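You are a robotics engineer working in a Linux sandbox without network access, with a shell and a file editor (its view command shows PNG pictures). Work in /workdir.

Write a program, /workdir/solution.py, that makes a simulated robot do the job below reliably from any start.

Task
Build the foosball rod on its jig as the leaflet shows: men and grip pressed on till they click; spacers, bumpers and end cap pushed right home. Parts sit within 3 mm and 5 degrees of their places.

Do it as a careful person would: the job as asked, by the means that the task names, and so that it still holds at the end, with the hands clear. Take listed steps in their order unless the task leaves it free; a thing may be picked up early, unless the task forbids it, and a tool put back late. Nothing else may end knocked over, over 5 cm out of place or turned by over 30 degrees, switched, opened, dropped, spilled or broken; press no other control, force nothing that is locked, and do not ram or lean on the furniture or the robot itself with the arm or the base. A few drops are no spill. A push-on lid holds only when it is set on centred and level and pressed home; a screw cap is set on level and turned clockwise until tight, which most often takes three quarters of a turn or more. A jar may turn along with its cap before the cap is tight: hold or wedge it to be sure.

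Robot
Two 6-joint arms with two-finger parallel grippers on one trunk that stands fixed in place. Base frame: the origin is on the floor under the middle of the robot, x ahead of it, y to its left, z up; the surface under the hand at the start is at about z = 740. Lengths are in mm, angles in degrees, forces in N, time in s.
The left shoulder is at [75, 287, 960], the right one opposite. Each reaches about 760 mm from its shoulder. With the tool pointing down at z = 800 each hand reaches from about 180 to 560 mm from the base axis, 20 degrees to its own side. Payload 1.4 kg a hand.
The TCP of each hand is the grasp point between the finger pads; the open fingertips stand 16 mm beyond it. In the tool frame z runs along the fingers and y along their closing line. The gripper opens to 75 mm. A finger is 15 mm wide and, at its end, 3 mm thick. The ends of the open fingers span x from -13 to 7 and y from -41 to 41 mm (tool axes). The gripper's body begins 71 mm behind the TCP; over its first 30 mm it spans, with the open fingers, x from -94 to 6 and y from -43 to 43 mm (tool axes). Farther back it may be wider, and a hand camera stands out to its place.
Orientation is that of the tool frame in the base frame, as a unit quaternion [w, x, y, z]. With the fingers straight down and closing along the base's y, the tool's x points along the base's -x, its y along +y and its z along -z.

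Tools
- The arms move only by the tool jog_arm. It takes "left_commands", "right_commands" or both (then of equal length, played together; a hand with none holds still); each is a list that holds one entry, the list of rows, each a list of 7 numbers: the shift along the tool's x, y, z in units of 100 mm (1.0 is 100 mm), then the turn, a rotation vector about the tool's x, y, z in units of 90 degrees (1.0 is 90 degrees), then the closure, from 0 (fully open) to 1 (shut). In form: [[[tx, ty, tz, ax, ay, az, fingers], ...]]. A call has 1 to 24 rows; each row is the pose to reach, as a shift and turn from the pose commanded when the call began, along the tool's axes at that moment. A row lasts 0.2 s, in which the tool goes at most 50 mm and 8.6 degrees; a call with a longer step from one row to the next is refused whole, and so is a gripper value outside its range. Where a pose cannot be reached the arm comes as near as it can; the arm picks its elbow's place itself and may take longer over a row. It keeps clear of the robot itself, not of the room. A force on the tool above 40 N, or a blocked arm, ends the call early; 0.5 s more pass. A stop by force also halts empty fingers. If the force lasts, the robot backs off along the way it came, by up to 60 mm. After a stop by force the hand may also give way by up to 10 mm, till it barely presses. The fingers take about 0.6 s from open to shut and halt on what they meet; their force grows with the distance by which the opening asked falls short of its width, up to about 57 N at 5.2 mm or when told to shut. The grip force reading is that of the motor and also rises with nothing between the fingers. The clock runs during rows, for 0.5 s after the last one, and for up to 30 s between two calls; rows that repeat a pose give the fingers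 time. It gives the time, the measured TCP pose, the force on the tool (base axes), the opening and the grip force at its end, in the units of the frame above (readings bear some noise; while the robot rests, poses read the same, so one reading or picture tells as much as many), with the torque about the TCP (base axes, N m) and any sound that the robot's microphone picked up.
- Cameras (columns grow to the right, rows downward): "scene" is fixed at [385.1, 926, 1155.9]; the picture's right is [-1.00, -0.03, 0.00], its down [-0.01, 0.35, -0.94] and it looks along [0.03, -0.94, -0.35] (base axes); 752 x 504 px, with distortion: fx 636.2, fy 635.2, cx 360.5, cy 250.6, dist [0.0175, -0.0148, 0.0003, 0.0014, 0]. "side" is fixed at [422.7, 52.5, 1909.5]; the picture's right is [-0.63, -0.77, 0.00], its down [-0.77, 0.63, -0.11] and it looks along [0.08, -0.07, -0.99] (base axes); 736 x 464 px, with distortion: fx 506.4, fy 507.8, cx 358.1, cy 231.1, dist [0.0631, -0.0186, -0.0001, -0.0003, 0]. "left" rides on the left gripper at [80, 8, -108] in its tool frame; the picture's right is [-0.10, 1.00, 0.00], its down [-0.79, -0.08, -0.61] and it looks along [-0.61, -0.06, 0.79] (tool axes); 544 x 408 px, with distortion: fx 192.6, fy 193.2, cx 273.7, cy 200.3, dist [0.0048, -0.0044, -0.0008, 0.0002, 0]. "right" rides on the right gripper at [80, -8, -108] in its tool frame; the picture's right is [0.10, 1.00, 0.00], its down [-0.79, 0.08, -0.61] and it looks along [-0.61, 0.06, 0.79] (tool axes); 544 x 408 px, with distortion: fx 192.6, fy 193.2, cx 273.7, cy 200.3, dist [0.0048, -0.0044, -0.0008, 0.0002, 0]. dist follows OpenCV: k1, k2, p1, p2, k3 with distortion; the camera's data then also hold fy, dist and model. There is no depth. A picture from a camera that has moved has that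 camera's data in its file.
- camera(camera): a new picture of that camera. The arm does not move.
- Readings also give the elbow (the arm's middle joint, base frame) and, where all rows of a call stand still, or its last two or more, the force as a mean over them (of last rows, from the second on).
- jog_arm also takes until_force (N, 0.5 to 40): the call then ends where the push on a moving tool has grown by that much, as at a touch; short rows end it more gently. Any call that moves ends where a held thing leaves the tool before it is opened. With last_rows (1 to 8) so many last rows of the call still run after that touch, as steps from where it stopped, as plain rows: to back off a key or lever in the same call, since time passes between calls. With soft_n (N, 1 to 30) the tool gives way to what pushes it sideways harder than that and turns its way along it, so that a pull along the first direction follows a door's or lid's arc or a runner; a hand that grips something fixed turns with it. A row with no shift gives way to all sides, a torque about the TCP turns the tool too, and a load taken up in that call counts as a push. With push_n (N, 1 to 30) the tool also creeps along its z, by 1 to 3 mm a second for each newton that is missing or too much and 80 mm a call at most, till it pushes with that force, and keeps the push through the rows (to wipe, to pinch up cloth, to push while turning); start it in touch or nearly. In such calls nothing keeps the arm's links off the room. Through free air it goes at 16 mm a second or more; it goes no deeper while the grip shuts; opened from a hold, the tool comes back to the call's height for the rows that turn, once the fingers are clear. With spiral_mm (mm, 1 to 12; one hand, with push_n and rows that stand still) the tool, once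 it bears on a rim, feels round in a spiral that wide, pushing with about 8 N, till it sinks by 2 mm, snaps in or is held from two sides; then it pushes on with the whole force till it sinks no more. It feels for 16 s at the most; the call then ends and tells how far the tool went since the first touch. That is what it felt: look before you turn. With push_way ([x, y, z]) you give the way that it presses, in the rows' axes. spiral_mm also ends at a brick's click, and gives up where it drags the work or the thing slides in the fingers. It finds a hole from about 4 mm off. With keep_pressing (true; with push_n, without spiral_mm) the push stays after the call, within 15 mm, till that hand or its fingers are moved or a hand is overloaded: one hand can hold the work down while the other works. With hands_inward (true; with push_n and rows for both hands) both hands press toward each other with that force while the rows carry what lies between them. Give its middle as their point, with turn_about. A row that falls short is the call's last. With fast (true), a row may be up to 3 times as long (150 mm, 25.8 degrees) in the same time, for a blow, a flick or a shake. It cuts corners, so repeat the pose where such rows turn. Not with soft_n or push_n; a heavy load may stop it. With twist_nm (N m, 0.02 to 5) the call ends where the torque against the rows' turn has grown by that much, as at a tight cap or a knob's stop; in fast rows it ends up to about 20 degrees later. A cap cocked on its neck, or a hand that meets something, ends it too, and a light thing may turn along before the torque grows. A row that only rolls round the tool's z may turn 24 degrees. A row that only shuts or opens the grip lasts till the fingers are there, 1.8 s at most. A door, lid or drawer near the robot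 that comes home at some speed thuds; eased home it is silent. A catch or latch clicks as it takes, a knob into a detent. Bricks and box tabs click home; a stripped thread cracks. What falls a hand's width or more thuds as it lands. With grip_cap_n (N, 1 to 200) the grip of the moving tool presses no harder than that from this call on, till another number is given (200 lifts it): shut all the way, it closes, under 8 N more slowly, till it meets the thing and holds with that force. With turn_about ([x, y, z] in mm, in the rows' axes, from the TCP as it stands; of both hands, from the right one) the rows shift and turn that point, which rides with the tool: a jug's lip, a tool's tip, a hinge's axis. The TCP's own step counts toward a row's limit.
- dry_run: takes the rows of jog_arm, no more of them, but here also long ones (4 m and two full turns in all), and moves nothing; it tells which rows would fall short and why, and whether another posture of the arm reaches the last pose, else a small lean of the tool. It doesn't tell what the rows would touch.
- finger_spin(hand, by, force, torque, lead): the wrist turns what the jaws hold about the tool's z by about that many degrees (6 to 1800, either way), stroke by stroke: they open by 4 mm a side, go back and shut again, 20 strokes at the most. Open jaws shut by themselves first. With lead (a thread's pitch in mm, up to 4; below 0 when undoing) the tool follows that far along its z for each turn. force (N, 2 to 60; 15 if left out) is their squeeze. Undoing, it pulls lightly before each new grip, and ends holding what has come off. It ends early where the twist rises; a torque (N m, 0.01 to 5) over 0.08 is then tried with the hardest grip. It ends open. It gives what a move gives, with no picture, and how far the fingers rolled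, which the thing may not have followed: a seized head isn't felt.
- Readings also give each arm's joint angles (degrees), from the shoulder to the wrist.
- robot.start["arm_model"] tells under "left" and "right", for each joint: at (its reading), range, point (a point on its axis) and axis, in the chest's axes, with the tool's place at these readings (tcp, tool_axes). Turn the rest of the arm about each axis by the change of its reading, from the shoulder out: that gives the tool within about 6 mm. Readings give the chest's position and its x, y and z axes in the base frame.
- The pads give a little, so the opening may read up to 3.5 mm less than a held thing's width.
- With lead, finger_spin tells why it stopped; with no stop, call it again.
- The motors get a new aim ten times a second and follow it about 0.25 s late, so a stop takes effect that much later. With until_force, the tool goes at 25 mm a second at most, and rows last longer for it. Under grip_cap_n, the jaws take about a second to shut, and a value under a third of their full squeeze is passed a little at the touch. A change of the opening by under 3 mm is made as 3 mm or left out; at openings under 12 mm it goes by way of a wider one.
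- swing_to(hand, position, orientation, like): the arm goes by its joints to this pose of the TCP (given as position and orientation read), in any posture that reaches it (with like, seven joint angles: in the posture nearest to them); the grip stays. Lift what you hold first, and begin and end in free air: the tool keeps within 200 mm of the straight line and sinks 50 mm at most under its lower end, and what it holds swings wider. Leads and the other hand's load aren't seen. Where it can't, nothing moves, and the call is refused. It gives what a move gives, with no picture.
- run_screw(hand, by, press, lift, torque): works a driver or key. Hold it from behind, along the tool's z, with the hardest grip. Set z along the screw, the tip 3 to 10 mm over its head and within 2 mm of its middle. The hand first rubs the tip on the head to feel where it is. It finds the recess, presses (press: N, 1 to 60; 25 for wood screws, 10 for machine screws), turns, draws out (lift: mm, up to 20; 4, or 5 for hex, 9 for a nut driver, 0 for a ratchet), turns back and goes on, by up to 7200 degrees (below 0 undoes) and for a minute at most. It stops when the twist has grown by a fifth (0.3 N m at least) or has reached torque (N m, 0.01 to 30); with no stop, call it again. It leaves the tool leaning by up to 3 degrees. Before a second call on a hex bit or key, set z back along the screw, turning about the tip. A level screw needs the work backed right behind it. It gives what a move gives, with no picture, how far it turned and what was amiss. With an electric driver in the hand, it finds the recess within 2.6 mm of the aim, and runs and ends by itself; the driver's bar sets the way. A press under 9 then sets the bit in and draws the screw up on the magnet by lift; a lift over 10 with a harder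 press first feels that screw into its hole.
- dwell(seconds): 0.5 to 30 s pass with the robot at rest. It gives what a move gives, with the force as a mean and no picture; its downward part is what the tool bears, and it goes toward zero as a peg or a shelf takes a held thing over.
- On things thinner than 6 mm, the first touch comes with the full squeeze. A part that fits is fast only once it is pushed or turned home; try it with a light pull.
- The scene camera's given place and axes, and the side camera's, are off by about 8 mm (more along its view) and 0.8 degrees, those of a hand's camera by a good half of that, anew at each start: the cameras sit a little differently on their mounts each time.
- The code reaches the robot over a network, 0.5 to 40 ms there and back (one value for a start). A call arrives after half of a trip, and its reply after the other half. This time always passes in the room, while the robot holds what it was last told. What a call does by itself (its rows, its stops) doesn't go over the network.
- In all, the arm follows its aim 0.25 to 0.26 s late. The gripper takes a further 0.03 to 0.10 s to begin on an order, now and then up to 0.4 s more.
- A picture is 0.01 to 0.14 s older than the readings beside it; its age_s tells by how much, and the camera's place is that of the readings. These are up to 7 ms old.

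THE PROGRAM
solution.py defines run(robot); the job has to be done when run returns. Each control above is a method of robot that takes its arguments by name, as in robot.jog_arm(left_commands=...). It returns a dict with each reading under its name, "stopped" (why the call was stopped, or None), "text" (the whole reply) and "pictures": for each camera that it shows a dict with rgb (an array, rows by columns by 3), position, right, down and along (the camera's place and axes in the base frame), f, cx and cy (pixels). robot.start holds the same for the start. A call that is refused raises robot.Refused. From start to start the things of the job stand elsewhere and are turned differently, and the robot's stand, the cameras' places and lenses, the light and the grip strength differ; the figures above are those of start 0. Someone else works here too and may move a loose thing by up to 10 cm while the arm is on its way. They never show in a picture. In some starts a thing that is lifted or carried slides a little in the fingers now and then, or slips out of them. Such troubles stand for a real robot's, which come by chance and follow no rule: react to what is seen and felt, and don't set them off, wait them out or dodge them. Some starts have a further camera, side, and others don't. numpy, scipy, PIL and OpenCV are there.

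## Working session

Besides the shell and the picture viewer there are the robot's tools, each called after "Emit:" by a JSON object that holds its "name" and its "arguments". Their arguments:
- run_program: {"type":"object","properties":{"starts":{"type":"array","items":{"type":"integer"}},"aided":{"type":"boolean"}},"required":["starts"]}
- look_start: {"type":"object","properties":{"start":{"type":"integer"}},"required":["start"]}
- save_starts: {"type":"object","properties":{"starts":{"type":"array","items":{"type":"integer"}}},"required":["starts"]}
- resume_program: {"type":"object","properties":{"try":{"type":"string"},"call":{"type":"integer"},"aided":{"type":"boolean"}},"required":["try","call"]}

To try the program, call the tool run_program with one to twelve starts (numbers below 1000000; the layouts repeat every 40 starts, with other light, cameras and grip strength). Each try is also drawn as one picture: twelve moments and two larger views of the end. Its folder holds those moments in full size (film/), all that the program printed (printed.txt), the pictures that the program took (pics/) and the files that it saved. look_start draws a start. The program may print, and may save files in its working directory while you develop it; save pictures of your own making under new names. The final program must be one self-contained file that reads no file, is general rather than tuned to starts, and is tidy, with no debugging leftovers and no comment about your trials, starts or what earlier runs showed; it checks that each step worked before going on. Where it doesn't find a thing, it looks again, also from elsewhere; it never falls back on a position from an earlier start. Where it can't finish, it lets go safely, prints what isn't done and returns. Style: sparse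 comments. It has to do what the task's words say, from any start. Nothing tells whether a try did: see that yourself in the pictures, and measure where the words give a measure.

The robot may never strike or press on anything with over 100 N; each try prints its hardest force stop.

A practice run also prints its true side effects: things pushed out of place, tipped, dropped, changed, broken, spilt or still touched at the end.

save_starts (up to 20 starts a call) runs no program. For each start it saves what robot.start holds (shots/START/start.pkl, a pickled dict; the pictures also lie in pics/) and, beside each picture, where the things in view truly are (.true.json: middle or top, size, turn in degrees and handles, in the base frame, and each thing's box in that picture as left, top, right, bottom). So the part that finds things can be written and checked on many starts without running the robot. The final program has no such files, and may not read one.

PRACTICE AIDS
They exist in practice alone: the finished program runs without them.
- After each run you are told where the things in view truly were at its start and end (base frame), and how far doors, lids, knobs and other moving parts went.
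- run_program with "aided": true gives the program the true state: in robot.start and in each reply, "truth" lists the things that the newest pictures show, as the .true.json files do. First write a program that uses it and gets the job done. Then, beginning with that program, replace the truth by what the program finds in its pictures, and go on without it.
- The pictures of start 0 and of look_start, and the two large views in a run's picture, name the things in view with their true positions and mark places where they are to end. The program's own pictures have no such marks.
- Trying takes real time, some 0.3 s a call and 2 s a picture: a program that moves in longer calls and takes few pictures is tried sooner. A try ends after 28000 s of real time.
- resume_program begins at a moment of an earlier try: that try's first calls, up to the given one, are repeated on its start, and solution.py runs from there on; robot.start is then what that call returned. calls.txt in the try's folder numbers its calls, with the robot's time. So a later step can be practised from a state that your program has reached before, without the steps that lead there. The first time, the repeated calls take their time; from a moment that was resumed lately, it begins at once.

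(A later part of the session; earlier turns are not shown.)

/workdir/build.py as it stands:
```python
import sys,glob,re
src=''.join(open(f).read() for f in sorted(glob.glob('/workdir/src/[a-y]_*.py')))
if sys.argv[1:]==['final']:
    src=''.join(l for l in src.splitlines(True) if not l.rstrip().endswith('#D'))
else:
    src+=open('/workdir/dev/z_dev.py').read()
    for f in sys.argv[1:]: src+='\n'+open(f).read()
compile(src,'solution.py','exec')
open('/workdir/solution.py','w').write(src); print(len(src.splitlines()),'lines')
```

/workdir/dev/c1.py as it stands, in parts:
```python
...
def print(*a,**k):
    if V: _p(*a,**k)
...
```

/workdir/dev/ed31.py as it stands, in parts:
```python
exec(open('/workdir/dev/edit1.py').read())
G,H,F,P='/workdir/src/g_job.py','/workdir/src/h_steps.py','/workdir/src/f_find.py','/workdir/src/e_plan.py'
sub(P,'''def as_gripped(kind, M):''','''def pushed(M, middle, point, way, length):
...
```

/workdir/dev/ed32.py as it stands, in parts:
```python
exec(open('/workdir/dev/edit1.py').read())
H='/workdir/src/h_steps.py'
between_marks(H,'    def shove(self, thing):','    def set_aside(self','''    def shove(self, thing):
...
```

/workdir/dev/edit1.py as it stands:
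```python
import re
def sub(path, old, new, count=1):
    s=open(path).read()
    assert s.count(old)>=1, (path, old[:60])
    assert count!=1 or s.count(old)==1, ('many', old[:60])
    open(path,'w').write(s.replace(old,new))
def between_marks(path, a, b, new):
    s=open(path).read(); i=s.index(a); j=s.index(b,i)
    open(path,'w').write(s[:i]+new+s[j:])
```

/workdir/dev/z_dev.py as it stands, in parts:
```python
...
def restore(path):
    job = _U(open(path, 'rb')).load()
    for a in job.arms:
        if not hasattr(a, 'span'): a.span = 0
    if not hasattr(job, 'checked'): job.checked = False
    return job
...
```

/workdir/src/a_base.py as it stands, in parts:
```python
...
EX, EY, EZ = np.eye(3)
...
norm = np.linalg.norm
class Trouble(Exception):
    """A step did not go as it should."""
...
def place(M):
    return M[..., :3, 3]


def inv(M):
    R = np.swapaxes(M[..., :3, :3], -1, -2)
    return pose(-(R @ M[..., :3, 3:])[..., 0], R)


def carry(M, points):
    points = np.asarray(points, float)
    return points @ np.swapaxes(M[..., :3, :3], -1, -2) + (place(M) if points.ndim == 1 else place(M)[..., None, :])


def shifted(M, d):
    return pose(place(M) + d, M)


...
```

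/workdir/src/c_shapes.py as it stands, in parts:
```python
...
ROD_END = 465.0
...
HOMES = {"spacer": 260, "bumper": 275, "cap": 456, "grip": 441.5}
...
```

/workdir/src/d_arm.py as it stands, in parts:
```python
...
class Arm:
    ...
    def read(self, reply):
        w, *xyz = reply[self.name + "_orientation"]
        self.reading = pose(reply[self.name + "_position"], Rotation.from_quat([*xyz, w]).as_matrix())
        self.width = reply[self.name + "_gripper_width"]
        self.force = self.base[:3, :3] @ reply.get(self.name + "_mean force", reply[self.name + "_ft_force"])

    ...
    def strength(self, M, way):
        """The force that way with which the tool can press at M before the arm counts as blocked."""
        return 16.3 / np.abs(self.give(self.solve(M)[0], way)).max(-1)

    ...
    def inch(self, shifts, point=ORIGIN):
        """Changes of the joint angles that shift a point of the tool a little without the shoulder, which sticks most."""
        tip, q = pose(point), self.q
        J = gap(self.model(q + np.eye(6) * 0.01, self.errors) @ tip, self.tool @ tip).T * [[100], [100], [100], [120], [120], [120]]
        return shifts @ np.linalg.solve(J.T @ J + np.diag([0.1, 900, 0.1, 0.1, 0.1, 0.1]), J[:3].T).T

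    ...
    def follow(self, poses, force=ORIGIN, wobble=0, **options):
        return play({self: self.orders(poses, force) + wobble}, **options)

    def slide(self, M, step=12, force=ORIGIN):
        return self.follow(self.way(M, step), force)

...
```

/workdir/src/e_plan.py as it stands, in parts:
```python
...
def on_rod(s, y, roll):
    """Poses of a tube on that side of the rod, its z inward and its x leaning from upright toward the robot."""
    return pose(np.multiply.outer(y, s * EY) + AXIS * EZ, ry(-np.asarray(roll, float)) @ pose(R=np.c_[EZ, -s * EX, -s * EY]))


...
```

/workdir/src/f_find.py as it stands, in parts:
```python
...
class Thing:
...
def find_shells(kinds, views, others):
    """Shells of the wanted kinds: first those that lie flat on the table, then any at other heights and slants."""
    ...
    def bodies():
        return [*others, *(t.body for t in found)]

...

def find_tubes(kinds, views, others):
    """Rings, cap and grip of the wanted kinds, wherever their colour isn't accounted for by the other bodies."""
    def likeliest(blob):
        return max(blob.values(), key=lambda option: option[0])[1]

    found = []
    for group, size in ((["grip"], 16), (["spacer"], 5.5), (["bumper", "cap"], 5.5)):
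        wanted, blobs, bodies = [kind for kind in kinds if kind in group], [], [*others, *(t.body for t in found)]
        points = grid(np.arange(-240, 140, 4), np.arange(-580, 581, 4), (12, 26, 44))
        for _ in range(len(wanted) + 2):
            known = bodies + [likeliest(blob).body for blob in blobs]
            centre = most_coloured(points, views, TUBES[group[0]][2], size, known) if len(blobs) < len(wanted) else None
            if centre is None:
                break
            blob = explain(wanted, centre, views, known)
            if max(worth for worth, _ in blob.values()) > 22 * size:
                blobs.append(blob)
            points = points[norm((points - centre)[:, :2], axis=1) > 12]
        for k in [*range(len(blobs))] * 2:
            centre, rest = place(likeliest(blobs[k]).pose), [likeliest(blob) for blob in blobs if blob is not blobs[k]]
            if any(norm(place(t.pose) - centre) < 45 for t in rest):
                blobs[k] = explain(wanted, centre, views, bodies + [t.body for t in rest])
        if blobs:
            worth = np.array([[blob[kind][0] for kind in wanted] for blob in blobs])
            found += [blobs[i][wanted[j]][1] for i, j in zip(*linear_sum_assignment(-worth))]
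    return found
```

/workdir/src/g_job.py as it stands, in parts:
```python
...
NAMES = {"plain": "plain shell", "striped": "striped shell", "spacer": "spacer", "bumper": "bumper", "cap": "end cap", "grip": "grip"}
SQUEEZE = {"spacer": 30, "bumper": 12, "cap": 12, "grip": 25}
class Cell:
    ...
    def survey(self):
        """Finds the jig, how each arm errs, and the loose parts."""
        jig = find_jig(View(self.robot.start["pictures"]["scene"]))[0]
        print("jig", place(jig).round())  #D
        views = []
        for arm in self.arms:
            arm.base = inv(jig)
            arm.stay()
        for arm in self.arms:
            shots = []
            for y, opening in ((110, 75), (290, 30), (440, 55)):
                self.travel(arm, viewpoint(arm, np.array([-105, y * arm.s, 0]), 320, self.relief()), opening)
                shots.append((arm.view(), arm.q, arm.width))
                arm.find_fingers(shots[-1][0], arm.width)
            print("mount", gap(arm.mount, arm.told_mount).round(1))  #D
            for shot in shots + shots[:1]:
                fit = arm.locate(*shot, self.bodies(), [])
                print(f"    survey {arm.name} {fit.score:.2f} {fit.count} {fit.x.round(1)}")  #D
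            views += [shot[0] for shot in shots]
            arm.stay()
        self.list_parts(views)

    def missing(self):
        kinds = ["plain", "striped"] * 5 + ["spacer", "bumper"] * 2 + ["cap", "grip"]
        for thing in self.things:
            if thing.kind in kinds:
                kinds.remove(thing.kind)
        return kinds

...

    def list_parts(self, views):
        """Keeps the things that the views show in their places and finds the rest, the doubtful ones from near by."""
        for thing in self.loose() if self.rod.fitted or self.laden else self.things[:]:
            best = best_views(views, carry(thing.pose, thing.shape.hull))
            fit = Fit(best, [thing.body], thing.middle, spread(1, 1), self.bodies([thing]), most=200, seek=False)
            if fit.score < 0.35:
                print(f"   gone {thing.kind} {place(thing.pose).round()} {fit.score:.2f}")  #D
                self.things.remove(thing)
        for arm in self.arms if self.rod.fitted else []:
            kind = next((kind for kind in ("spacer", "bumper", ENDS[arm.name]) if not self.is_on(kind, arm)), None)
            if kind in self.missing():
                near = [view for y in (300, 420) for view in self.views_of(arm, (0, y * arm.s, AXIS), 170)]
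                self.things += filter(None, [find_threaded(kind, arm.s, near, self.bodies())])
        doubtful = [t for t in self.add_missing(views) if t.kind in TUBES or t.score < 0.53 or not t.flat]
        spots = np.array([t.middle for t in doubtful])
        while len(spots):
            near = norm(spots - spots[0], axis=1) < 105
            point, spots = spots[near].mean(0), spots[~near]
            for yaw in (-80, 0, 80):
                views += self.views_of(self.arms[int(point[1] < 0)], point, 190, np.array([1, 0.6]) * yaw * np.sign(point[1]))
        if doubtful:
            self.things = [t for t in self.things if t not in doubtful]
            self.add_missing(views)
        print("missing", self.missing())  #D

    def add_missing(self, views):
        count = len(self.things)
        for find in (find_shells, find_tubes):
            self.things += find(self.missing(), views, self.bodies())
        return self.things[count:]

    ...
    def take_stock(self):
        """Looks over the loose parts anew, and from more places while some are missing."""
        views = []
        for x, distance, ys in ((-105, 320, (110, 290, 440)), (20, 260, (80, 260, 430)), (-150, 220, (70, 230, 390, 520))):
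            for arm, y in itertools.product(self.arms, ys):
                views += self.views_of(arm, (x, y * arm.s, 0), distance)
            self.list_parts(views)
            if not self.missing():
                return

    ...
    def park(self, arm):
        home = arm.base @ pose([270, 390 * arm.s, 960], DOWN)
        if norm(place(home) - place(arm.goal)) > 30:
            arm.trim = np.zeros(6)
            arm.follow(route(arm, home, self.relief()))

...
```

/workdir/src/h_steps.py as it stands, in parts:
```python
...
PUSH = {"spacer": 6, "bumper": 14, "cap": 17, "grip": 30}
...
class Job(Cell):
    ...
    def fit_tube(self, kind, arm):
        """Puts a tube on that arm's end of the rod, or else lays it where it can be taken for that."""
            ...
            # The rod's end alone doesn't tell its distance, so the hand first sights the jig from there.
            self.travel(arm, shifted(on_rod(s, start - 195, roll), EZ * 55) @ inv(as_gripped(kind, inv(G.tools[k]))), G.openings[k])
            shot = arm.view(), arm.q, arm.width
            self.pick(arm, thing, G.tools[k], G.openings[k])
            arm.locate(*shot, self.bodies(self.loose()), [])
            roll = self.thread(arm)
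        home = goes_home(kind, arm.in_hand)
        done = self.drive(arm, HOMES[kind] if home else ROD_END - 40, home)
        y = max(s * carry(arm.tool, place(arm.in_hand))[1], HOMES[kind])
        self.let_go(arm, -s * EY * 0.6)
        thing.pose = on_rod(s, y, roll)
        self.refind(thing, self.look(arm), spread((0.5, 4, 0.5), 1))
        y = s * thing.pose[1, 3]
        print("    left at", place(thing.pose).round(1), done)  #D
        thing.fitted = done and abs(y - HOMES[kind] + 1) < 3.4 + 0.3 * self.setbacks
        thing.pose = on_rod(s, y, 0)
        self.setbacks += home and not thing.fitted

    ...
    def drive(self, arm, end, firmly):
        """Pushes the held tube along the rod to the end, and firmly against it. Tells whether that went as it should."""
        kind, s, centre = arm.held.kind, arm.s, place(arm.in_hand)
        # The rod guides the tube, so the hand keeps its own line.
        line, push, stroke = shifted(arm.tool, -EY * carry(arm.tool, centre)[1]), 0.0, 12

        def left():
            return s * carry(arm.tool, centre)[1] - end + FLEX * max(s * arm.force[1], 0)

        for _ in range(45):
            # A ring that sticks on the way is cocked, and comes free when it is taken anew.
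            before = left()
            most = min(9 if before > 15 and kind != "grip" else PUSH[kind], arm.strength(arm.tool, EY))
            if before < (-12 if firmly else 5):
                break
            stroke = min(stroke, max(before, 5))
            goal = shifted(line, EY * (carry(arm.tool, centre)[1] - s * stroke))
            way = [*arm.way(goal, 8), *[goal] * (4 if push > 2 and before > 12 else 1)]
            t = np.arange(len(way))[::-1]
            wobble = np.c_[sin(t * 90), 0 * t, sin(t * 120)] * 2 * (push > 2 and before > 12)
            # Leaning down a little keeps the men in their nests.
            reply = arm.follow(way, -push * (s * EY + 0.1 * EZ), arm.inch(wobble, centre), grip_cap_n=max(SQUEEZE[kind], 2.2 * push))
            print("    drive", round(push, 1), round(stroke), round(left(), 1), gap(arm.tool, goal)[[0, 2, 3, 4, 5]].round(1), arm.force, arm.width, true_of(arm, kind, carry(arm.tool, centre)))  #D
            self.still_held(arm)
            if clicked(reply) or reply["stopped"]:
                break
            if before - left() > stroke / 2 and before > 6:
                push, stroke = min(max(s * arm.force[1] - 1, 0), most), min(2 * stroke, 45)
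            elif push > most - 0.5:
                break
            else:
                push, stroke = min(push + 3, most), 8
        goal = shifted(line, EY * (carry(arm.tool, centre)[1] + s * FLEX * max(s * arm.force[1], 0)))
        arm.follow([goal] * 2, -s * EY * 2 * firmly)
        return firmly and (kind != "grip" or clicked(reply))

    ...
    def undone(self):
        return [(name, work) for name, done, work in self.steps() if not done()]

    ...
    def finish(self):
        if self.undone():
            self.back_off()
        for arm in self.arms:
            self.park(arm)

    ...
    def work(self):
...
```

```bash
cd /workdir; cat > /tmp/e.py <<'EOF'
exec(open('/workdir/dev/edit1.py').read())
H='/workdir/src/h_steps.py'; F='/workdir/src/f_find.py'; G='/workdir/src/g_job.py'
sub(H,'''        y = max(s * carry(arm.tool, place(arm.in_hand))[1], HOMES[kind])
''','''        y = max(s * carry(arm.tool, place(arm.in_hand))[1], HOMES[kind])
        if thing.shape.bore and y > ROD_END - 10:
            arm.slide(shifted(arm.goal, s * EY * 45), 6)
            raise Trouble(f"the {NAMES[kind]} sticks on the rod's end")
''')
sub(H,'''            reply = arm.follow(way, -push * (s * EY + 0.1 * EZ), arm.inch(wobble, centre), grip_cap_n=max(SQUEEZE[kind], 2.2 * push))
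''','''            reply = arm.follow(way, -push * (s * EY + 0.1 * EZ), arm.inch(wobble, centre), grip_cap_n=max(squeeze, 2.2 * push))
''')
sub(H,'''        line, push, stroke = shifted(arm.tool, -EY * carry(arm.tool, centre)[1]), 0.0, 12
''','''        line, push, stroke = shifted(arm.tool, -EY * carry(arm.tool, centre)[1]), 0.0, 12
        squeeze = 10 if kind == "spacer" else SQUEEZE[kind]
''')
sub(H,'''        # The rod guides the tube, so the hand keeps its own line.
''','''        # The rod guides the tube, so the hand keeps its own line and holds a ring loosely enough to let it right itself.
''')
sub(H,'''            else:
                push, stroke = min(push + 3, most), 8
''','''            elif kind == "grip" and before < 6 and push > most - 7:
                # Where the wrist can't keep up enough force, it can still give a short jab.
                push = max(most, 22)
            else:
                push, stroke = min(push + 3, most), 8
''')
sub(F,'''def find_tubes(kinds, views, others):
    """Rings, cap and grip of the wanted kinds, wherever their colour isn't accounted for by the other bodies."""
    def likeliest(blob):
        return max(blob.values(), key=lambda option: option[0])[1]
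''','''def find_tubes(kinds, views, others, lenient):
    """Rings, cap and grip of the wanted kinds, wherever their colour isn't accounted for by the other bodies."""
    def worth(blob):
        return max(area for area, _ in blob.values())

    def likeliest(blob):
        return max(blob.values(), key=lambda option: option[0])[1]
''')
sub(F,'''        wanted, blobs, bodies = [kind for kind in kinds if kind in group], [], [*others, *(t.body for t in found)]
''','''        wanted, blobs, faint, bodies = [kind for kind in kinds if kind in group], [], [], [*others, *(t.body for t in found)]
''')
sub(F,'''            if max(worth for worth, _ in blob.values()) > 22 * size:
                blobs.append(blob)
            points = points[norm((points - centre)[:, :2], axis=1) > 12]
''','''            (blobs if worth(blob) > 22 * size else faint).append(blob)
            points = points[norm((points - centre)[:, :2], axis=1) > 12]
        if lenient and len(blobs) < len(wanted):
            blobs += [blob for blob in sorted(faint, key=worth)[-1:] if worth(blob) > 12 * size]
''')
sub(F,'''            worth = np.array([[blob[kind][0] for kind in wanted] for blob in blobs])
            found += [blobs[i][wanted[j]][1] for i, j in zip(*linear_sum_assignment(-worth))]
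''','''            table = np.array([[blob[kind][0] for kind in wanted] for blob in blobs])
            found += [blobs[i][wanted[j]][1] for i, j in zip(*linear_sum_assignment(-table))]
''')
sub(G,'''        for find in (find_shells, find_tubes):
            self.things += find(self.missing(), views, self.bodies())
''','''        self.things += find_shells(self.missing(), views, self.bodies())
        self.things += find_tubes(self.missing(), views, self.bodies(), lenient=len(views) > 18)
''')
EOF
python3 /tmp/e.py; grep -n "find_tubes" -r src dev/*.py | head -20
```

```text
src/g_job.py:171:        self.things += find_tubes(self.missing(), views, self.bodies(), lenient=len(views) > 18)
src/f_find.py:317:def find_tubes(kinds, views, others, lenient):
dev/a3.py:9:    ts=find_tubes(job.missing(),far+near*('n' in mode),job.bodies())
```

```bash
cd /workdir; cat > /tmp/e.py <<'EOF'
exec(open('/workdir/dev/edit1.py').read())
H='/workdir/src/h_steps.py'; F='/workdir/src/f_find.py'; G='/workdir/src/g_job.py'
sub(G,'lenient=len(views) > 18)','lenient)')
sub(G,'def add_missing(self, views):','def add_missing(self, views, lenient):')
sub(G,'self.add_missing(views)','self.add_missing(views, lenient)',2)
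sub(G,'def list_parts(self, views):','def list_parts(self, views, lenient=False):')
sub(G,'''            self.list_parts(views)
            if not self.missing():''','''            self.list_parts(views, lenient=x == -150)
            if not self.missing():''')
sub(G,'''        for x, distance, ys in ((-105, 320, (110, 290, 440)), (20, 260, (80, 260, 430)), (-150, 220, (70, 230, 390, 520))):
''','''        for k, (x, distance, ys) in enumerate([(-105, 320, (110, 290, 440)), (20, 260, (80, 260, 430)), (-150, 220, (70, 230, 390, 520))]):
''')
sub(G,'lenient=x == -150','lenient=k == 2')
EOF
python3 /tmp/e.py
cat > dev/x10.py <<'EOF'
def experiment(robot):
    t=robot.start['time']
    name,n=min((('027_start53',415,600.1),('027_start53',462,669.2),('027_start73',813,1185.1),('027_start57',564,810.4)),key=lambda c:abs(c[2]-t))[:2]
    job=restore(f'/workdir/runs/{name}/cp{n}.pkl'); robot.n=n
    print(f'== checkpoint {n} resumed')
    if n==564:
        PUSH['cap']=28
        job.fit_tube('cap',job.arms[0]); job.park(job.arms[0]); return
    if n==415:
        job.fit_tube('spacer',job.arms[1]); job.park(job.arms[1]); return
    if n==462: job.setbacks=1
    job.work(); job.finish(); print('Not done:',[a for a,_ in job.undone()])
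EOF
python3 build.py dev/x10.py
```

```text
2272 lines
```

Emit:
{"name": "resume_program", "arguments": {"try": "027_start57", "call": 564}}

```text
start 57: the program ran to its end; ended at 883 s after 59 calls; force stops 0; side effects: none; picture: runs/028_start57/film.png
truly, at the start (base frame, mm): plain man shell middle [450.0, 447.0, 747.0], turned -170.0 degrees; plain man shell middle [485.0, 222.0, 747.0], turned -2.0 degrees; plain man shell middle [492.0, 75.0, 747.0], turned 132.0 degrees; plain man shell middle [612.0, 312.0, 747.0], turned -23.0 degrees; plain man shell middle [472.0, -69.0, 747.0], turned -84.0 degrees; spare foosball rod middle [729.0, -80.0, 770.0], turned 0.0 degrees; spacer ring middle [460.0, 285.0, 769.0], turned 180.0 degrees; rod bumper middle [461.0, 307.0, 761.0], turned -89.0 degrees; rod end cap middle [524.0, 315.0, 768.0], turned 90.0 degrees; spacer ring middle [460.0, -445.0, 769.0], turned 0.0 degrees; rod bumper middle [459.0, -502.0, 769.0], turned 0.0 degrees; striped man shell middle [483.0, -126.0, 747.0], turned -85.0 degrees; striped man shell middle [469.0, -196.0, 747.0], turned -89.0 degrees; striped man shell middle [494.0, -266.0, 747.0], turned 104.0 degrees; striped man shell middle [625.0, -439.0, 747.0], turned 53.0 degrees; striped man shell middle [494.0, -368.0, 747.0], turned 99.0 degrees
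truly, at the end (base frame, mm): plain man shell middle [627.0, 159.0, 781.0], turned -90.0 degrees; plain man shell middle [627.0, 39.0, 781.0], turned -90.0 degrees; plain man shell middle [627.0, -201.0, 781.0], turned -90.0 degrees; plain man shell middle [627.0, -81.0, 781.0], turned -90.0 degrees; plain man shell middle [627.0, -321.0, 781.0], turned -90.0 degrees; spare foosball rod middle [645.0, -82.0, 788.0], turned -180.0 degrees; spacer ring middle [644.0, 180.0, 787.0], turned -180.0 degrees; rod bumper middle [645.0, 195.0, 787.0], turned -180.0 degrees; rod end cap middle [644.0, 377.0, 787.0], turned -180.0 degrees; spacer ring middle [645.0, -343.0, 787.0], turned 0.0 degrees; rod bumper middle [645.0, -358.0, 787.0], turned 1.0 degrees; striped man shell middle [627.0, -321.0, 795.0], turned -90.0 degrees; striped man shell middle [627.0, -201.0, 795.0], turned -90.0 degrees; striped man shell middle [627.0, -81.0, 795.0], turned -91.0 degrees; striped man shell middle [627.0, 159.0, 795.0], turned -90.0 degrees; striped man shell middle [627.0, 39.0, 795.0], turned -90.0 degrees
== end 623 t=882.8 cpu=4
```

```bash
cd /workdir; ls runs | tail -3; grep -v "look \|settle" runs/028_start57/log.txt | cut -c1-170 | tail -30; grep -n "cap at" -A40 runs/027_start57/log.txt | grep "drive\|left at" | head -12
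```

```text
027_start61
027_start73
028_start57
    before [-1.3 -0.6 -1. ] [ 0. -1. -0.]
    TRUE [ -1.67 481.42  46.78] 
    enter 2.5 5.1 [-1.41  1.89 -0.31] 22.2 
    bore [-4.   1.1  6. ] [-2.5  3.6 19. ]
    enter 5.5 5.0 [ 0.17  6.6  -0.15] 22.2 
    enter 9.0 6.1 [ 0.16  9.09 -0.77] 22.2 
    [pic 597]    in hand 0 0.79 40 [-0.1 -0.1  0.1  0.  -0.3 -0. ] 0.79 0.79 0.79 0.79 0.79
    backward -0.04
TAP [0.5 0. ] [-1.3  1.8]
    [pic 602]    in hand 0 0.79 40 [-0.1 -0.1  0.1  0.  -0.6 -0. ] 0.79 0.79 0.79
    before [-0.7  0.  -1.8] [ 0.01 -1.   -0.01]
    [pic 606]    in hand 0 0.79 40 [-0.1 -0.1  0.1  0.  -0.6 -0. ] 0.79 0.79 0.79
    before [ 0.2 -0.5  1.1] [ 0.01 -1.   -0.01]
    [pic 608]    in hand 0 0.78 40 [-0.1 -0.1  0.1  0.  -0.6 -0. ] 0.78 0.79 0.78
    before [-0.9 -0.4 -0.1] [ 0.01 -1.   -0.01]
    TRUE [ -0.98 481.57  49.83] 
    enter 2.5 16.7 [ 1.   -0.41 -1.3 ] 24.0 
RESULT [ 2.2  1.2 29.7] True
    drive 0.0 5 2.0 [ 0.4 -0.   0.2 -0.1  0.3] [ 1.54  0.86 -0.44] 24.0 
    drive 3.0 5 -1.6 [-0.1 -0.4  0.2 -0.2  0.3] [ 0.03  2.22 -0.02] 24.0 
    drive 6.0 5 -3.0 [-0.  -0.4 -0.1 -0.4  0.1] [1.59 6.44 0.2 ] 24.0 
    drive 9.0 5 -3.4 [-0.3 -0.6 -0.  -0.3  0.1] [0.11 9.36 0.84] 24.0 
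    drive 12.0 5 -3.7 [-0.3 -0.4  0.  -0.2  0.1] [ 0.41 12.46  0.65] 23.7 
    drive 15.0 5 -3.7 [-0.3 -0.8 -0.2 -0.2  0.2] [ 0.04 15.99  0.58] 23.7 
    drive 18.0 5 -4.6 [-1.1 -1.2 -0.2 -0.1  0.1] [-0.79 18.33  1.14] 23.7 
  STOP stopped in row 3 (left hand): the arm was blocked; the commanded pose is now the measured one
    drive 20.6 5 6.4 [ 2.4 -0.2  2.  -0.5  2. ] [-0.36 21.46  0.12] 23.7 
    refind 0.77 49 [-1.2  0.8 -1.4  0.   0.1 -0.3]
    left at [ -1.2 456.8  46. ] True
== end 623 t=882.8 cpu=4
668-    drive 0.0 5 -1.1 [ 0.3 -0.6  0.2 -0.3  0.9] [ 1.51  0.94 -0.36] 24.3 
669-    drive 3.0 5 -2.7 [ 0.1 -0.7  0.2 -0.1  0.5] [-1.1   2.42 -0.77] 24.3 
670-    drive 6.0 5 -3.8 [-0.  -0.7  0.2  0.1  0.2] [ 0.29  6.04 -0.38] 24.3 
671-    drive 9.0 5 -5.1 [ 0.1 -0.8 -0.   0.4  0.2] [-0.53  9.55  0.37] 24.3 
672-    drive 12.0 5 -5.5 [-0.2 -0.8  0.3  0.2  0.2] [ 1.62 12.76 -0.26] 24.0 
673-    drive 15.0 5 -6.0 [-0.3 -0.9  0.1  0.   0.4] [ 0.7  15.85  0.1 ] 24.0 
674-    drive 17 5 -6.0 [-0.7 -1.5 -0.1 -0.2  0.3] [ 0.56 18.03  0.23] 24.0 
677-    left at [ -1.1 456.2  46.4] True
```

View /workdir/runs/028_start57/film.png

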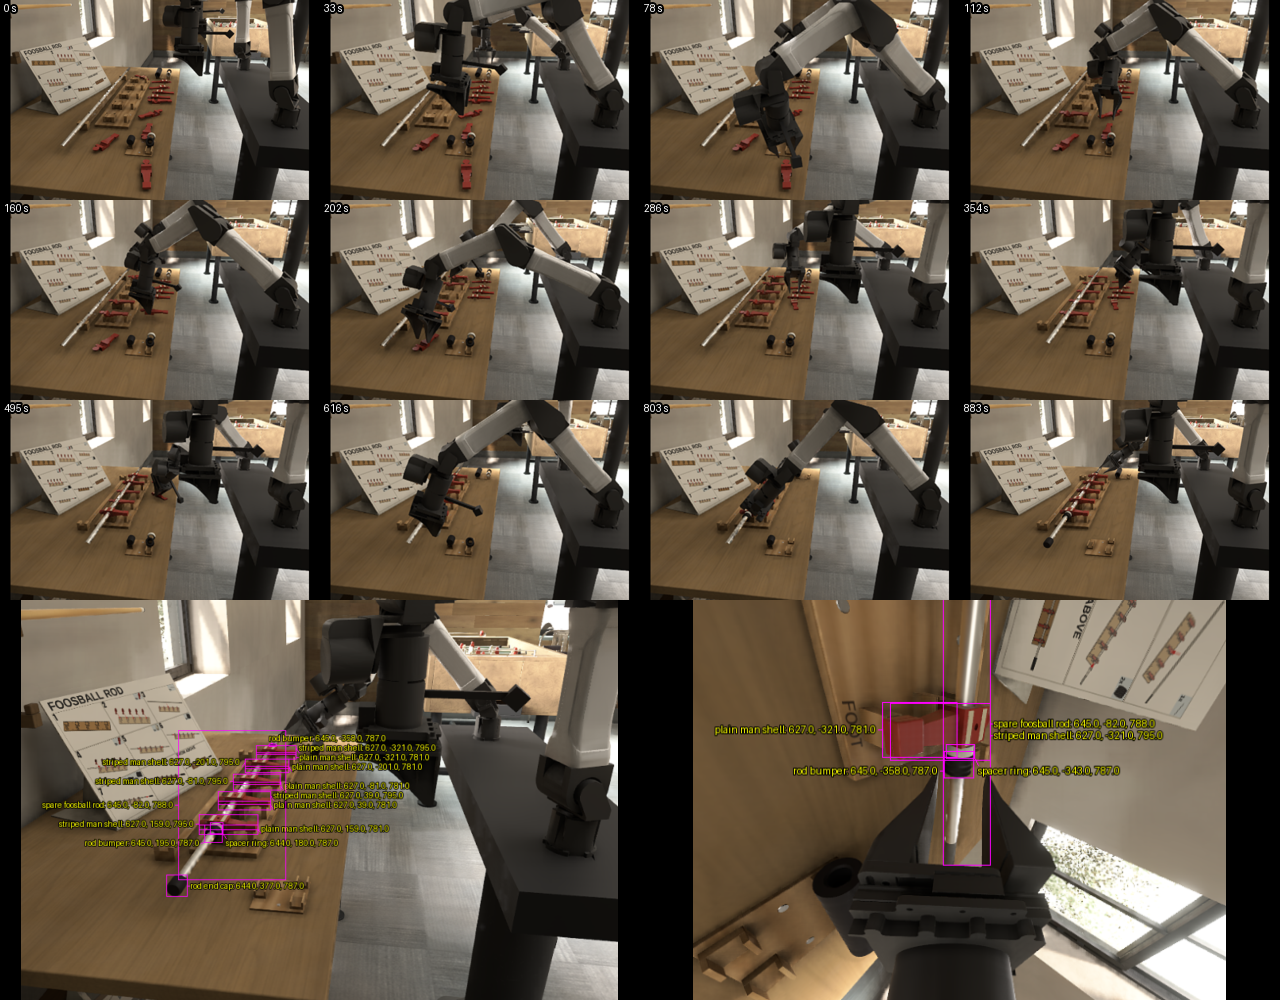

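```bash
cd /workdir; python3 - <<'EOF'
import json,glob
f=sorted(glob.glob('shots/0/pics/*scene.true.json'))[0]
d=json.load(open(f)); print(d.keys())
for t in d['things']:
    if 'shell' not in t['name']: print(t)
print({k:v for k,v in d.items() if k!='things'})
EOF
ls runs/028_start57/film | head -20
```

```text
dict_keys(['time_s', 'things'])
{'name': 'spare foosball rod', 'centre': [679.0, -30.0, 770.0], 'size': [25.0, 16.0, 930.0], 'yaw': 0.0, 'tilt': 90, 'foot_top_z': [757.0, 783.0], 'box': [64, 185, 258, 439]}
{'name': 'spacer ring', 'centre': [414.0, 351.0, 758.0], 'size': [27.0, 27.0, 10.0], 'yaw': 172.0, 'tilt': 90, 'foot_top_z': [744.0, 771.0], 'box': [334, 387, 360, 413]}
{'name': 'rod bumper', 'centre': [410.0, 390.0, 769.0], 'size': [28.0, 28.0, 20.0], 'yaw': -28.0, 'tilt': 90, 'foot_top_z': [755.0, 783.0], 'box': [335, 395, 362, 428]}
{'name': 'rod end cap', 'centre': [474.0, 365.0, 768.0], 'size': [25.0, 25.0, 26.0], 'yaw': 90.0, 'tilt': 90, 'foot_top_z': [756.0, 781.0], 'box': [277, 381, 303, 413]}
{'name': 'spacer ring', 'centre': [445.0, -412.0, 757.0], 'size': [27.0, 27.0, 10.0], 'yaw': 166.0, 'tilt': 90, 'foot_top_z': [741.0, 774.0], 'box': [346, 198, 360, 210]}
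{'name': 'rod bumper', 'centre': [410.0, -450.0, 769.0], 'size': [28.0, 28.0, 20.0], 'yaw': 24.0, 'tilt': 90, 'foot_top_z': [755.0, 783.0], 'box': [363, 187, 375, 201]}
{'time_s': 0.0}
00_0s.png
01_33s.png
02_78s.png
03_112s.png
04_160s.png
05_202s.png
06_286s.png
07_354s.png
08_495s.png
09_616s.png
10_803s.png
11_883s.png
```

```bash
cd /workdir; cat > dev/x10.py <<'EOF'
def experiment(robot):
    t=robot.start['time']
    name,n=min((('027_start53',415,600.1),('027_start53',462,669.2),('027_start73',813,1185.1),('027_start57',597,852.6)),key=lambda c:abs(c[2]-t))[:2]
    job=restore(f'/workdir/runs/{name}/cp{n}.pkl'); robot.n=n
    print(f'== checkpoint {n} resumed')
    if n==597:
        PUSH['cap']=31
        cap=[t for t in job.things if t.kind=='cap'][0]; cap.fitted=False
        real=job.threading
        def threading(arm,kind,in_hand,start):
            roll,cost=real(arm,kind,in_hand,start)
            st=arm.strength(on_rod(1,456,roll)@inv(in_hand),EY); print('option',roll,cost,st)
            return roll,cost+max(33-st,0)
        job.threading=threading
        job.fit_tube('cap',job.arms[0]); job.arms[0].slide(shifted(job.arms[0].goal,EZ*60)); return
    if n==415:
        job.fit_tube('spacer',job.arms[1]); job.park(job.arms[1]); return
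    if n==462: job.setbacks=1
    job.work(); job.finish(); print('Not done:',[a for a,_ in job.undone()])
EOF
python3 build.py dev/x10.py
```

```text
2279 lines
```

Emit:
{"name": "resume_program", "arguments": {"try": "027_start57", "call": 597}}

```text
start 57: the program ran to its end; ended at 879 s after 23 calls; force stops 0; side effects: none; picture: runs/029_start57/film.png
truly, at the start (base frame, mm): plain man shell middle [450.0, 447.0, 747.0], turned -170.0 degrees; plain man shell middle [485.0, 222.0, 747.0], turned -2.0 degrees; plain man shell middle [492.0, 75.0, 747.0], turned 132.0 degrees; plain man shell middle [612.0, 312.0, 747.0], turned -23.0 degrees; plain man shell middle [472.0, -69.0, 747.0], turned -84.0 degrees; spare foosball rod middle [729.0, -80.0, 770.0], turned 0.0 degrees; spacer ring middle [460.0, 285.0, 769.0], turned 180.0 degrees; rod bumper middle [461.0, 307.0, 761.0], turned -89.0 degrees; rod end cap middle [524.0, 315.0, 768.0], turned 90.0 degrees; spacer ring middle [460.0, -445.0, 769.0], turned 0.0 degrees; rod bumper middle [459.0, -502.0, 769.0], turned 0.0 degrees; striped man shell middle [483.0, -126.0, 747.0], turned -85.0 degrees; striped man shell middle [469.0, -196.0, 747.0], turned -89.0 degrees; striped man shell middle [494.0, -266.0, 747.0], turned 104.0 degrees; striped man shell middle [625.0, -439.0, 747.0], turned 53.0 degrees; striped man shell middle [494.0, -368.0, 747.0], turned 99.0 degrees
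truly, at the end (base frame, mm): plain man shell middle [627.0, 39.0, 781.0], turned -90.0 degrees; plain man shell middle [627.0, -201.0, 781.0], turned -90.0 degrees; plain man shell middle [627.0, -81.0, 781.0], turned -90.0 degrees; plain man shell middle [627.0, -321.0, 781.0], turned -90.0 degrees; spare foosball rod middle [645.0, -82.0, 788.0], turned -180.0 degrees; spacer ring middle [645.0, 180.0, 787.0], turned -180.0 degrees; rod bumper middle [645.0, 195.0, 787.0], turned -180.0 degrees; rod end cap middle [645.0, 377.0, 787.0], turned 180.0 degrees; spacer ring middle [645.0, -343.0, 787.0], turned 0.0 degrees; rod bumper middle [645.0, -358.0, 787.0], turned 1.0 degrees; striped man shell middle [627.0, -321.0, 795.0], turned -90.0 degrees; striped man shell middle [627.0, -201.0, 795.0], turned -90.0 degrees; striped man shell middle [627.0, -81.0, 795.0], turned -90.0 degrees; striped man shell middle [627.0, 159.0, 795.0], turned -90.0 degrees; striped man shell middle [627.0, 39.0, 795.0], turned -90.0 degrees; rod grip middle [524.0, -475.0, 771.0], turned -90.0 degrees
== end 620 t=878.8 cpu=1
```

Emit:
{"name": "resume_program", "arguments": {"try": "027_start73", "call": 813}}

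```text
start 73: the program ran to its end; ended at 1226 s after 27 calls; force stops 0; side effects: none; picture: runs/030_start73/film.png
truly, at the start (base frame, mm): plain man shell middle [518.0, 247.0, 747.0], turned -103.0 degrees; plain man shell middle [543.0, 102.0, 747.0], turned -67.0 degrees; plain man shell middle [679.0, 363.0, 747.0], turned 56.0 degrees; plain man shell middle [523.0, 15.0, 747.0], turned -86.0 degrees; plain man shell middle [551.0, -54.0, 747.0], turned -92.0 degrees; spare foosball rod middle [779.0, -80.0, 770.0], turned 0.0 degrees; spacer ring middle [510.0, 285.0, 769.0], turned 180.0 degrees; rod bumper middle [541.0, 322.0, 758.0], turned -3.0 degrees; rod end cap middle [574.0, 315.0, 768.0], turned 90.0 degrees; spacer ring middle [510.0, -450.0, 769.0], turned 7.0 degrees; rod bumper middle [510.0, -500.0, 769.0], turned 24.0 degrees; striped man shell middle [530.0, -175.0, 747.0], turned -83.0 degrees; striped man shell middle [545.0, -327.0, 747.0], turned -88.0 degrees; striped man shell middle [520.0, -262.0, 747.0], turned 95.0 degrees; striped man shell middle [702.0, -483.0, 747.0], turned -10.0 degrees; striped man shell middle [583.0, -382.0, 747.0], turned -89.0 degrees
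truly, at the end (base frame, mm): plain man shell middle [677.0, 40.0, 781.0], turned -90.0 degrees; plain man shell middle [677.0, 160.0, 781.0], turned -90.0 degrees; plain man shell middle [677.0, -80.0, 781.0], turned -90.0 degrees; plain man shell middle [678.0, -200.0, 781.0], turned -90.0 degrees; plain man shell middle [678.0, -320.0, 781.0], turned -90.0 degrees; spare foosball rod middle [695.0, -79.0, 788.0], turned -180.0 degrees; spacer ring middle [694.0, 182.0, 787.0], turned -180.0 degrees; rod bumper middle [695.0, 197.0, 787.0], turned 0.0 degrees; rod end cap middle [694.0, 379.0, 787.0], turned -180.0 degrees; spacer ring middle [696.0, -341.0, 787.0], turned 0.0 degrees; rod bumper middle [696.0, -356.0, 787.0], turned 0.0 degrees; striped man shell middle [677.0, -80.0, 795.0], turned -90.0 degrees; striped man shell middle [678.0, -200.0, 795.0], turned -90.0 degrees; striped man shell middle [677.0, 160.0, 795.0], turned -90.0 degrees; striped man shell middle [677.0, 40.0, 795.0], turned -90.0 degrees; striped man shell middle [678.0, -320.0, 795.0], turned -90.0 degrees
Not done: []
== end 840 t=1226.3 cpu=5
```

Emit:
{"name": "resume_program", "arguments": {"try": "027_start53", "call": 462}}

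```text
start 53: the program ran to its end; ended at 2224 s after 1019 calls; force stops 0; side effects: none; picture: runs/031_start53/film.png
truly, at the start (base frame, mm): plain man shell middle [479.0, 457.0, 747.0], turned -47.0 degrees; plain man shell middle [430.0, 178.0, 747.0], turned 110.0 degrees; plain man shell middle [362.0, 386.0, 747.0], turned -176.0 degrees; plain man shell middle [443.0, 70.0, 747.0], turned -90.0 degrees; plain man shell middle [443.0, 5.0, 747.0], turned -90.0 degrees; spare foosball rod middle [679.0, -30.0, 770.0], turned 0.0 degrees; spacer ring middle [410.0, 335.0, 769.0], turned 180.0 degrees; rod bumper middle [410.0, 390.0, 769.0], turned -28.0 degrees; rod end cap middle [474.0, 365.0, 768.0], turned 90.0 degrees; spacer ring middle [410.0, -395.0, 769.0], turned 0.0 degrees; rod bumper middle [410.0, -450.0, 769.0], turned 24.0 degrees; striped man shell middle [443.0, -65.0, 747.0], turned -90.0 degrees; striped man shell middle [443.0, -130.0, 747.0], turned -90.0 degrees; striped man shell middle [443.0, -195.0, 747.0], turned -90.0 degrees; striped man shell middle [440.0, -256.0, 747.0], turned 108.0 degrees; striped man shell middle [602.0, -377.0, 747.0], turned -142.0 degrees
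truly, at the end (base frame, mm): plain man shell middle [483.0, -1.0, 780.0], turned -74.0 degrees; plain man shell middle [517.0, -117.0, 783.0], turned -74.0 degrees; plain man shell middle [450.0, 114.0, 777.0], turned -74.0 degrees; plain man shell middle [549.0, -231.0, 786.0], turned -74.0 degrees; plain man shell middle [583.0, -347.0, 789.0], turned -75.0 degrees; spare foosball rod middle [535.0, -111.0, 782.0], turned -162.0 degrees; spacer ring middle [462.0, 142.0, 775.0], turned 21.0 degrees; rod bumper middle [406.0, 337.0, 771.0], turned 5.0 degrees; rod end cap middle [474.0, 365.0, 768.0], turned 90.0 degrees; spacer ring middle [607.0, -362.0, 788.0], turned 18.0 degrees; rod bumper middle [410.0, -450.0, 769.0], turned 24.0 degrees; striped man shell middle [456.0, 116.0, 790.0], turned -74.0 degrees; striped man shell middle [523.0, -115.0, 796.0], turned -74.0 degrees; striped man shell middle [555.0, -229.0, 799.0], turned -73.0 degrees; striped man shell middle [489.0, 1.0, 793.0], turned -74.0 degrees; striped man shell middle [589.0, -345.0, 802.0], turned -74.0 degrees
Trouble with the right spacer: the spacer wasn't between the jaws.
Trouble with the right spacer: the spacer wasn't between the jaws.
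Trouble with the rod: the rod isn't down in its place.
Trouble with the rod: the jaws missed the rod.
Trouble with the right spacer: the spacer isn't where it was expected.
Trouble with the left bumper: the bumper doesn't go on the rod.
Trouble with the left bumper: the bumper sticks on the rod's end.
Trouble with the rod: the rod isn't down in its place.
Trouble with the rod: the jaws missed the rod.
Trouble with the rod: the jaws missed the rod.
Trouble with the rod: the jaws missed the rod.
Trouble with the rod: the jaws missed the rod.
Not done: ['the rod', 'the left bumper', 'the right bumper', 'the left end cap', 'the right grip', 'the last check']
== end 1481 t=2223.7 cpu=116
```

```bash
cd /workdir; ls runs | tail -4; for r in $(ls runs | tail -3); do echo "=== $r"; grep -v "look \|settle\|travel \[\|in hand" runs/$r/log.txt | cut -c1-150 | head -60; done
```

```text
028_start57
029_start57
030_start73
031_start53
=== 029_start57
== checkpoint 597 resumed
option 40.0 2.951726699892289 18.858487928273146
option 35.0 3.221241556190877 17.495700909418876
option 45.0 2.4866161900028736 21.186769272673548
option 35.0 3.376507321629707 16.67645311046345
option 50.0 1.7183228528324652 25.117641357940496
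option 60.0 1.860343603595335 31.579274765132983
option -10.0 inf 46.20604421786984
option 60.0 1.9203990657317542 31.813036814496442
option -10.0 inf 46.492163357187664
    refind 0.78 38 [-0.1  0.6 -0.3 -0.   0.  -0. ]
    refind 0.78 51 [ 0.  -0.1  0.  -0.  -0.  -0. ]
    gripped 24.6 0 [-0.2  0.6  0.5  0.1  0.1 -0. ]
    drive 0.0 5 0.9 [ 0.2  0.4  0.4 -0.1  0.2] [ 1.62  1.8  -0.4 ] 24.6 
    drive 3.0 5 0.2 [-0.5  0.2  0.3 -0.3  0.4] [-0.66  4.    0.06] 24.6 
    drive 6.0 5 -0.1 [-0.5  0.1  0.4 -0.1  0.3] [-0.44  6.28  0.21] 24.6 
    drive 9.0 5 -0.1 [-0.8 -0.1  0.5 -0.3  0.2] [0.5  9.94 0.27] 24.6 
    drive 12.0 5 -0.7 [-0.4 -0.1  0.2 -0.2  0.2] [-1.23 12.12  1.19] 24.3 
    drive 15.0 5 -1.0 [-0.7 -0.6  0.2 -0.2 -0. ] [-0.26 15.91  0.81] 24.3 
    drive 18.0 5 -1.2 [-0.9 -0.5  0.3  0.   0. ] [ 0.02 18.05  0.82] 24.3 
    drive 21.0 5 -1.0 [-0.9 -0.5  0.2 -0.   0.2] [-0.83 21.48  1.71] 24.0 
  STOP stopped in row 3 (left hand): the arm was blocked; the commanded pose is now the measured one
    drive 24.0 5 10.2 [ 1.4  0.5  1.  -0.6  1.8] [ 1.16 24.74  1.2 ] 24.0 
    refind 0.77 39 [-0.2  0.8 -0.4 -0.   0.   0. ]
    left at [ -0.2 456.8  47. ] True
== end 620 t=878.8 cpu=1
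=== 030_start73
== checkpoint 813 resumed
== checkpoint 813 t=0 cpu=2
    refind 0.54 100 [-0.3  0.5 -0.5 -0.2  0.   0.1]
    refind 0.53 113 [-0.1 -0.8 -0.3  0.   0.   0. ]
    gripped 31.7 0 [-0.2  0.3 -0.8 -0.2  0.2 -0.2]
    drive 0.0 5 2.6 [ 0.3  0.5 -0.3 -0.2 -0.4] [ 1.13 -1.22 -0.57] 31.7 
    drive 3.0 5 -0.4 [-0.4  0.4  0.1  0.1  0. ] [ 1.23 -3.92  0.17] 31.7 
    drive 6.0 5 -0.9 [-1.  -0.1  0.3  0.   0.2] [ 0.21 -7.39  0.24] 31.7 
    drive 9.0 5 -1.6 [-1.2 -0.6  0.4  0.   0.2] [ 0.35 -9.99  0.38] 31.7 
    drive 12.0 5 -2.0 [-1.3 -0.4  0.3 -0.3 -0. ] [  2.75 -14.19  -0.04] 31.4 
    HEARD 828 heard: snap
  STOP stopped in row 4 (right hand): the arm was blocked; the commanded pose is now the measured one
    drive 22 5 8.7 [ 1.3 -1.1 -1.1 -0.7 -2.4] [  4.34 -24.77   0.03] 31.4 
    refind 0.57 109 [ 0.1  1.4 -0.2  0.5 -0.   0.7]
    left at [   0.1 -440.1   47.2] True
== checkpoint 833 t=1205.8 cpu=3
    rod 0.51 1379 [-0.2  0.4 -0.9 -0.   0.4  0.1] pins 18.5 27.0 0.12 at [-0.2  0.4 -0.4 -0.   0.4  0.1]
Not done: []
== end 840 t=1226.3 cpu=5
=== 031_start53
== checkpoint 462 resumed
== checkpoint 462 t=0 cpu=1
   threaded spacer -1 471.0 0.00 fit 0.12 2.7
   tube [ -12. -440.   26.] spacer [  -2. -442.   13.] [-0.27  0.1  -0.96] area 55 fit 0.36 195
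   tube [   0. -448.   12.] spacer [   3. -443.    7.] [-0.27  0.21  0.94] area 110 fit 0.51 181
   tube [ -28. -436.   44.] spacer [ -17. -445.   30.] [-0.48  0.52 -0.71] area -9 fit 0.18 193
missing ['spacer']
   threaded spacer -1 252.0 -0.56 fit 0.13 -3.0
   tube [ -28. -436.   44.] spacer [ -25. -444.   36.] [-0.86  0.19 -0.46] area 54 fit 0.25 266
   tube [  -8. -440.   26.] spacer [  -3. -443.   13.] [-0.86 -0.14  0.49] area 93 fit 0.35 241
   tube [-100.   16.   44.] spacer [-75.  18.  51.] [-0.86 -0.11 -0.49] area -107 fit 0.10 303
missing ['spacer']
   threaded spacer -1 474.0 0.00 fit 0.13 5.7
   tube [ -28. -436.   44.] spacer [ -25. -444.   36.] [-0.86  0.19 -0.46] area 54 fit 0.25 266
   tube [ -12. -436.   26.] spacer [  -6. -444.   17.] [ 0.42 -0.13  0.9 ] area 81 fit 0.32 244
   tube [  -4. -448.   12.] spacer [  -1. -444.   10.] [ 0.5  -0.08 -0.86] area 108 fit 0.33 236
   tube [  -4. -448.   12.] spacer [   3. -443.    9.] [-0.38  0.03 -0.92] area 69 fit 0.37 263
   tube [   0. -436.   12.] spacer [   3. -444.    9.] [ 0.4  -0.11  0.91] area 82 fit 0.34 244
   tube [-100.   16.   44.] spacer [-93.   9.  34.] [0.86 0.14 0.5 ] area -85 fit 0.24 407
missing []
shove spacer at [   3. -444.   10.] [  15. -451.    0.] [-0.9  0.5  0. ] 50 right [-65.  38.   0.   0.   0.   0.] 3.3
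   threaded spacer -1 252.0 -0.55 fit 0.13 -3.7
   tube [ -36. -412.   12.] spacer [ -27. -406.    7.] [-0.27  0.2   0.94] area 86 fit 0.52 183
   tube [ -48. -404.   26.] spacer [ -30. -407.   14.] [-0.02  0.66 -0.75] area 23 fit 0.43 156
   tube [ -28. -396.   12.] spacer [ -28. -406.    9.] [ 0.13 -0.18  0.97] area 64 fit 0.47 199
missing ['spacer']
   threaded spacer -1 252.0 -0.55 fit 0.13 -3.2
   tube [ -36. -412.   12.] spacer [ -29. -406.   10.] [-0.32  0.02  0.95] area 142 fit 0.43 268
   tube [ -36. -412.   12.] spacer [ -27. -406.    6.] [-0.26  0.02  0.97] area 212 fit 0.48 292
missing []
== checkpoint 569 t=842.7 cpu=22
restage spacer at [ -27. -406.    8.] right grasp 653 cost 4.4
    refind 0.49 109 [-2.  -3.2 -0.9 -5.7 13.9 -3.9]
    refind 0.55 112 [ 0.9  1.8  0.5 -2.2  0.9  0.5]
    gripped 0.0 0 [-8.4  4.8  4.4  1.2  1.3 -2.1]
Trouble with the right spacer: the spacer wasn't between the jaws.
== checkpoint 581 t=859.6 cpu=23
   threaded spacer -1 252.0 -0.56 fit 0.00 3.4
   tube [ -24. -412.   12.] spacer [ -18. -405.    6.] [-0.27  0.06  0.96] area 113 fit 0.54 179
   tube [  28. -336.   44.] spacer [  24. -328.   46.] [-0.72 -0.07 -0.69] area 98 fit 0.41 167
   tube [ -36. -404.   26.] spacer [ -22. -404.   11.] [-0.04 -0.45  0.89] area 69 fit 0.48 177
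missing ['spacer']
   threaded spacer -1 252.0 -0.55 fit 0.15 -1.8
   tube [-32. 364.  26.] spacer [-31. 357.  24.] [0.83 0.06 0.56] area 75 fit 0.19 231
   tube [-44. 360.  44.] spacer [-42. 355.  44.] [0.78 0.01 0.62] area 116 fit 0.16 245
   tube [-48. 400.  44.] spacer [-47. 392.  42.] [-0.82 -0.08 -0.57] area 30 fit 0.13 325
missing ['spacer']
   threaded spacer -1 252.0 -0.56 fit 0.00 3.2
   tube [-44. 360.  44.] spacer [-47. 365.  50.] [0.74 0.06 0.67] area 228 fit 0.27 330
   tube [-44. 332.  44.] spacer [-42. 327.  48.] [0.82 0.1  0.57] area 243 fit 0.25 286
missing []
restage spacer at [-42. 327.  48.] left grasp 156 cost 2.3
    refind 0.34 107 [ 6.8  0.5  1.   3.  -5.9 -0.3]
    refind 0.26 105 [-1.8  0.5 -0.6  2.1 -7.4  0.2]
    gripped 0.0 0 [ 5.4 -3.   5.2 -0.5 -3.  -0.4]
Trouble with the right spacer: the spacer wasn't between the jaws.
== checkpoint 655 t=969.8 cpu=36
    rod 0.20 1457 [-3.1 -1.7  2.5 -0.3  3.6  0.5] pins 17.0 -33.0 0.24 at [-3.1 -1.7  3.  -0.3  3.6  0.5]
Trouble with the rod: the rod isn't down in its place.
== checkpoint 666 t=987.2 cpu=37
```

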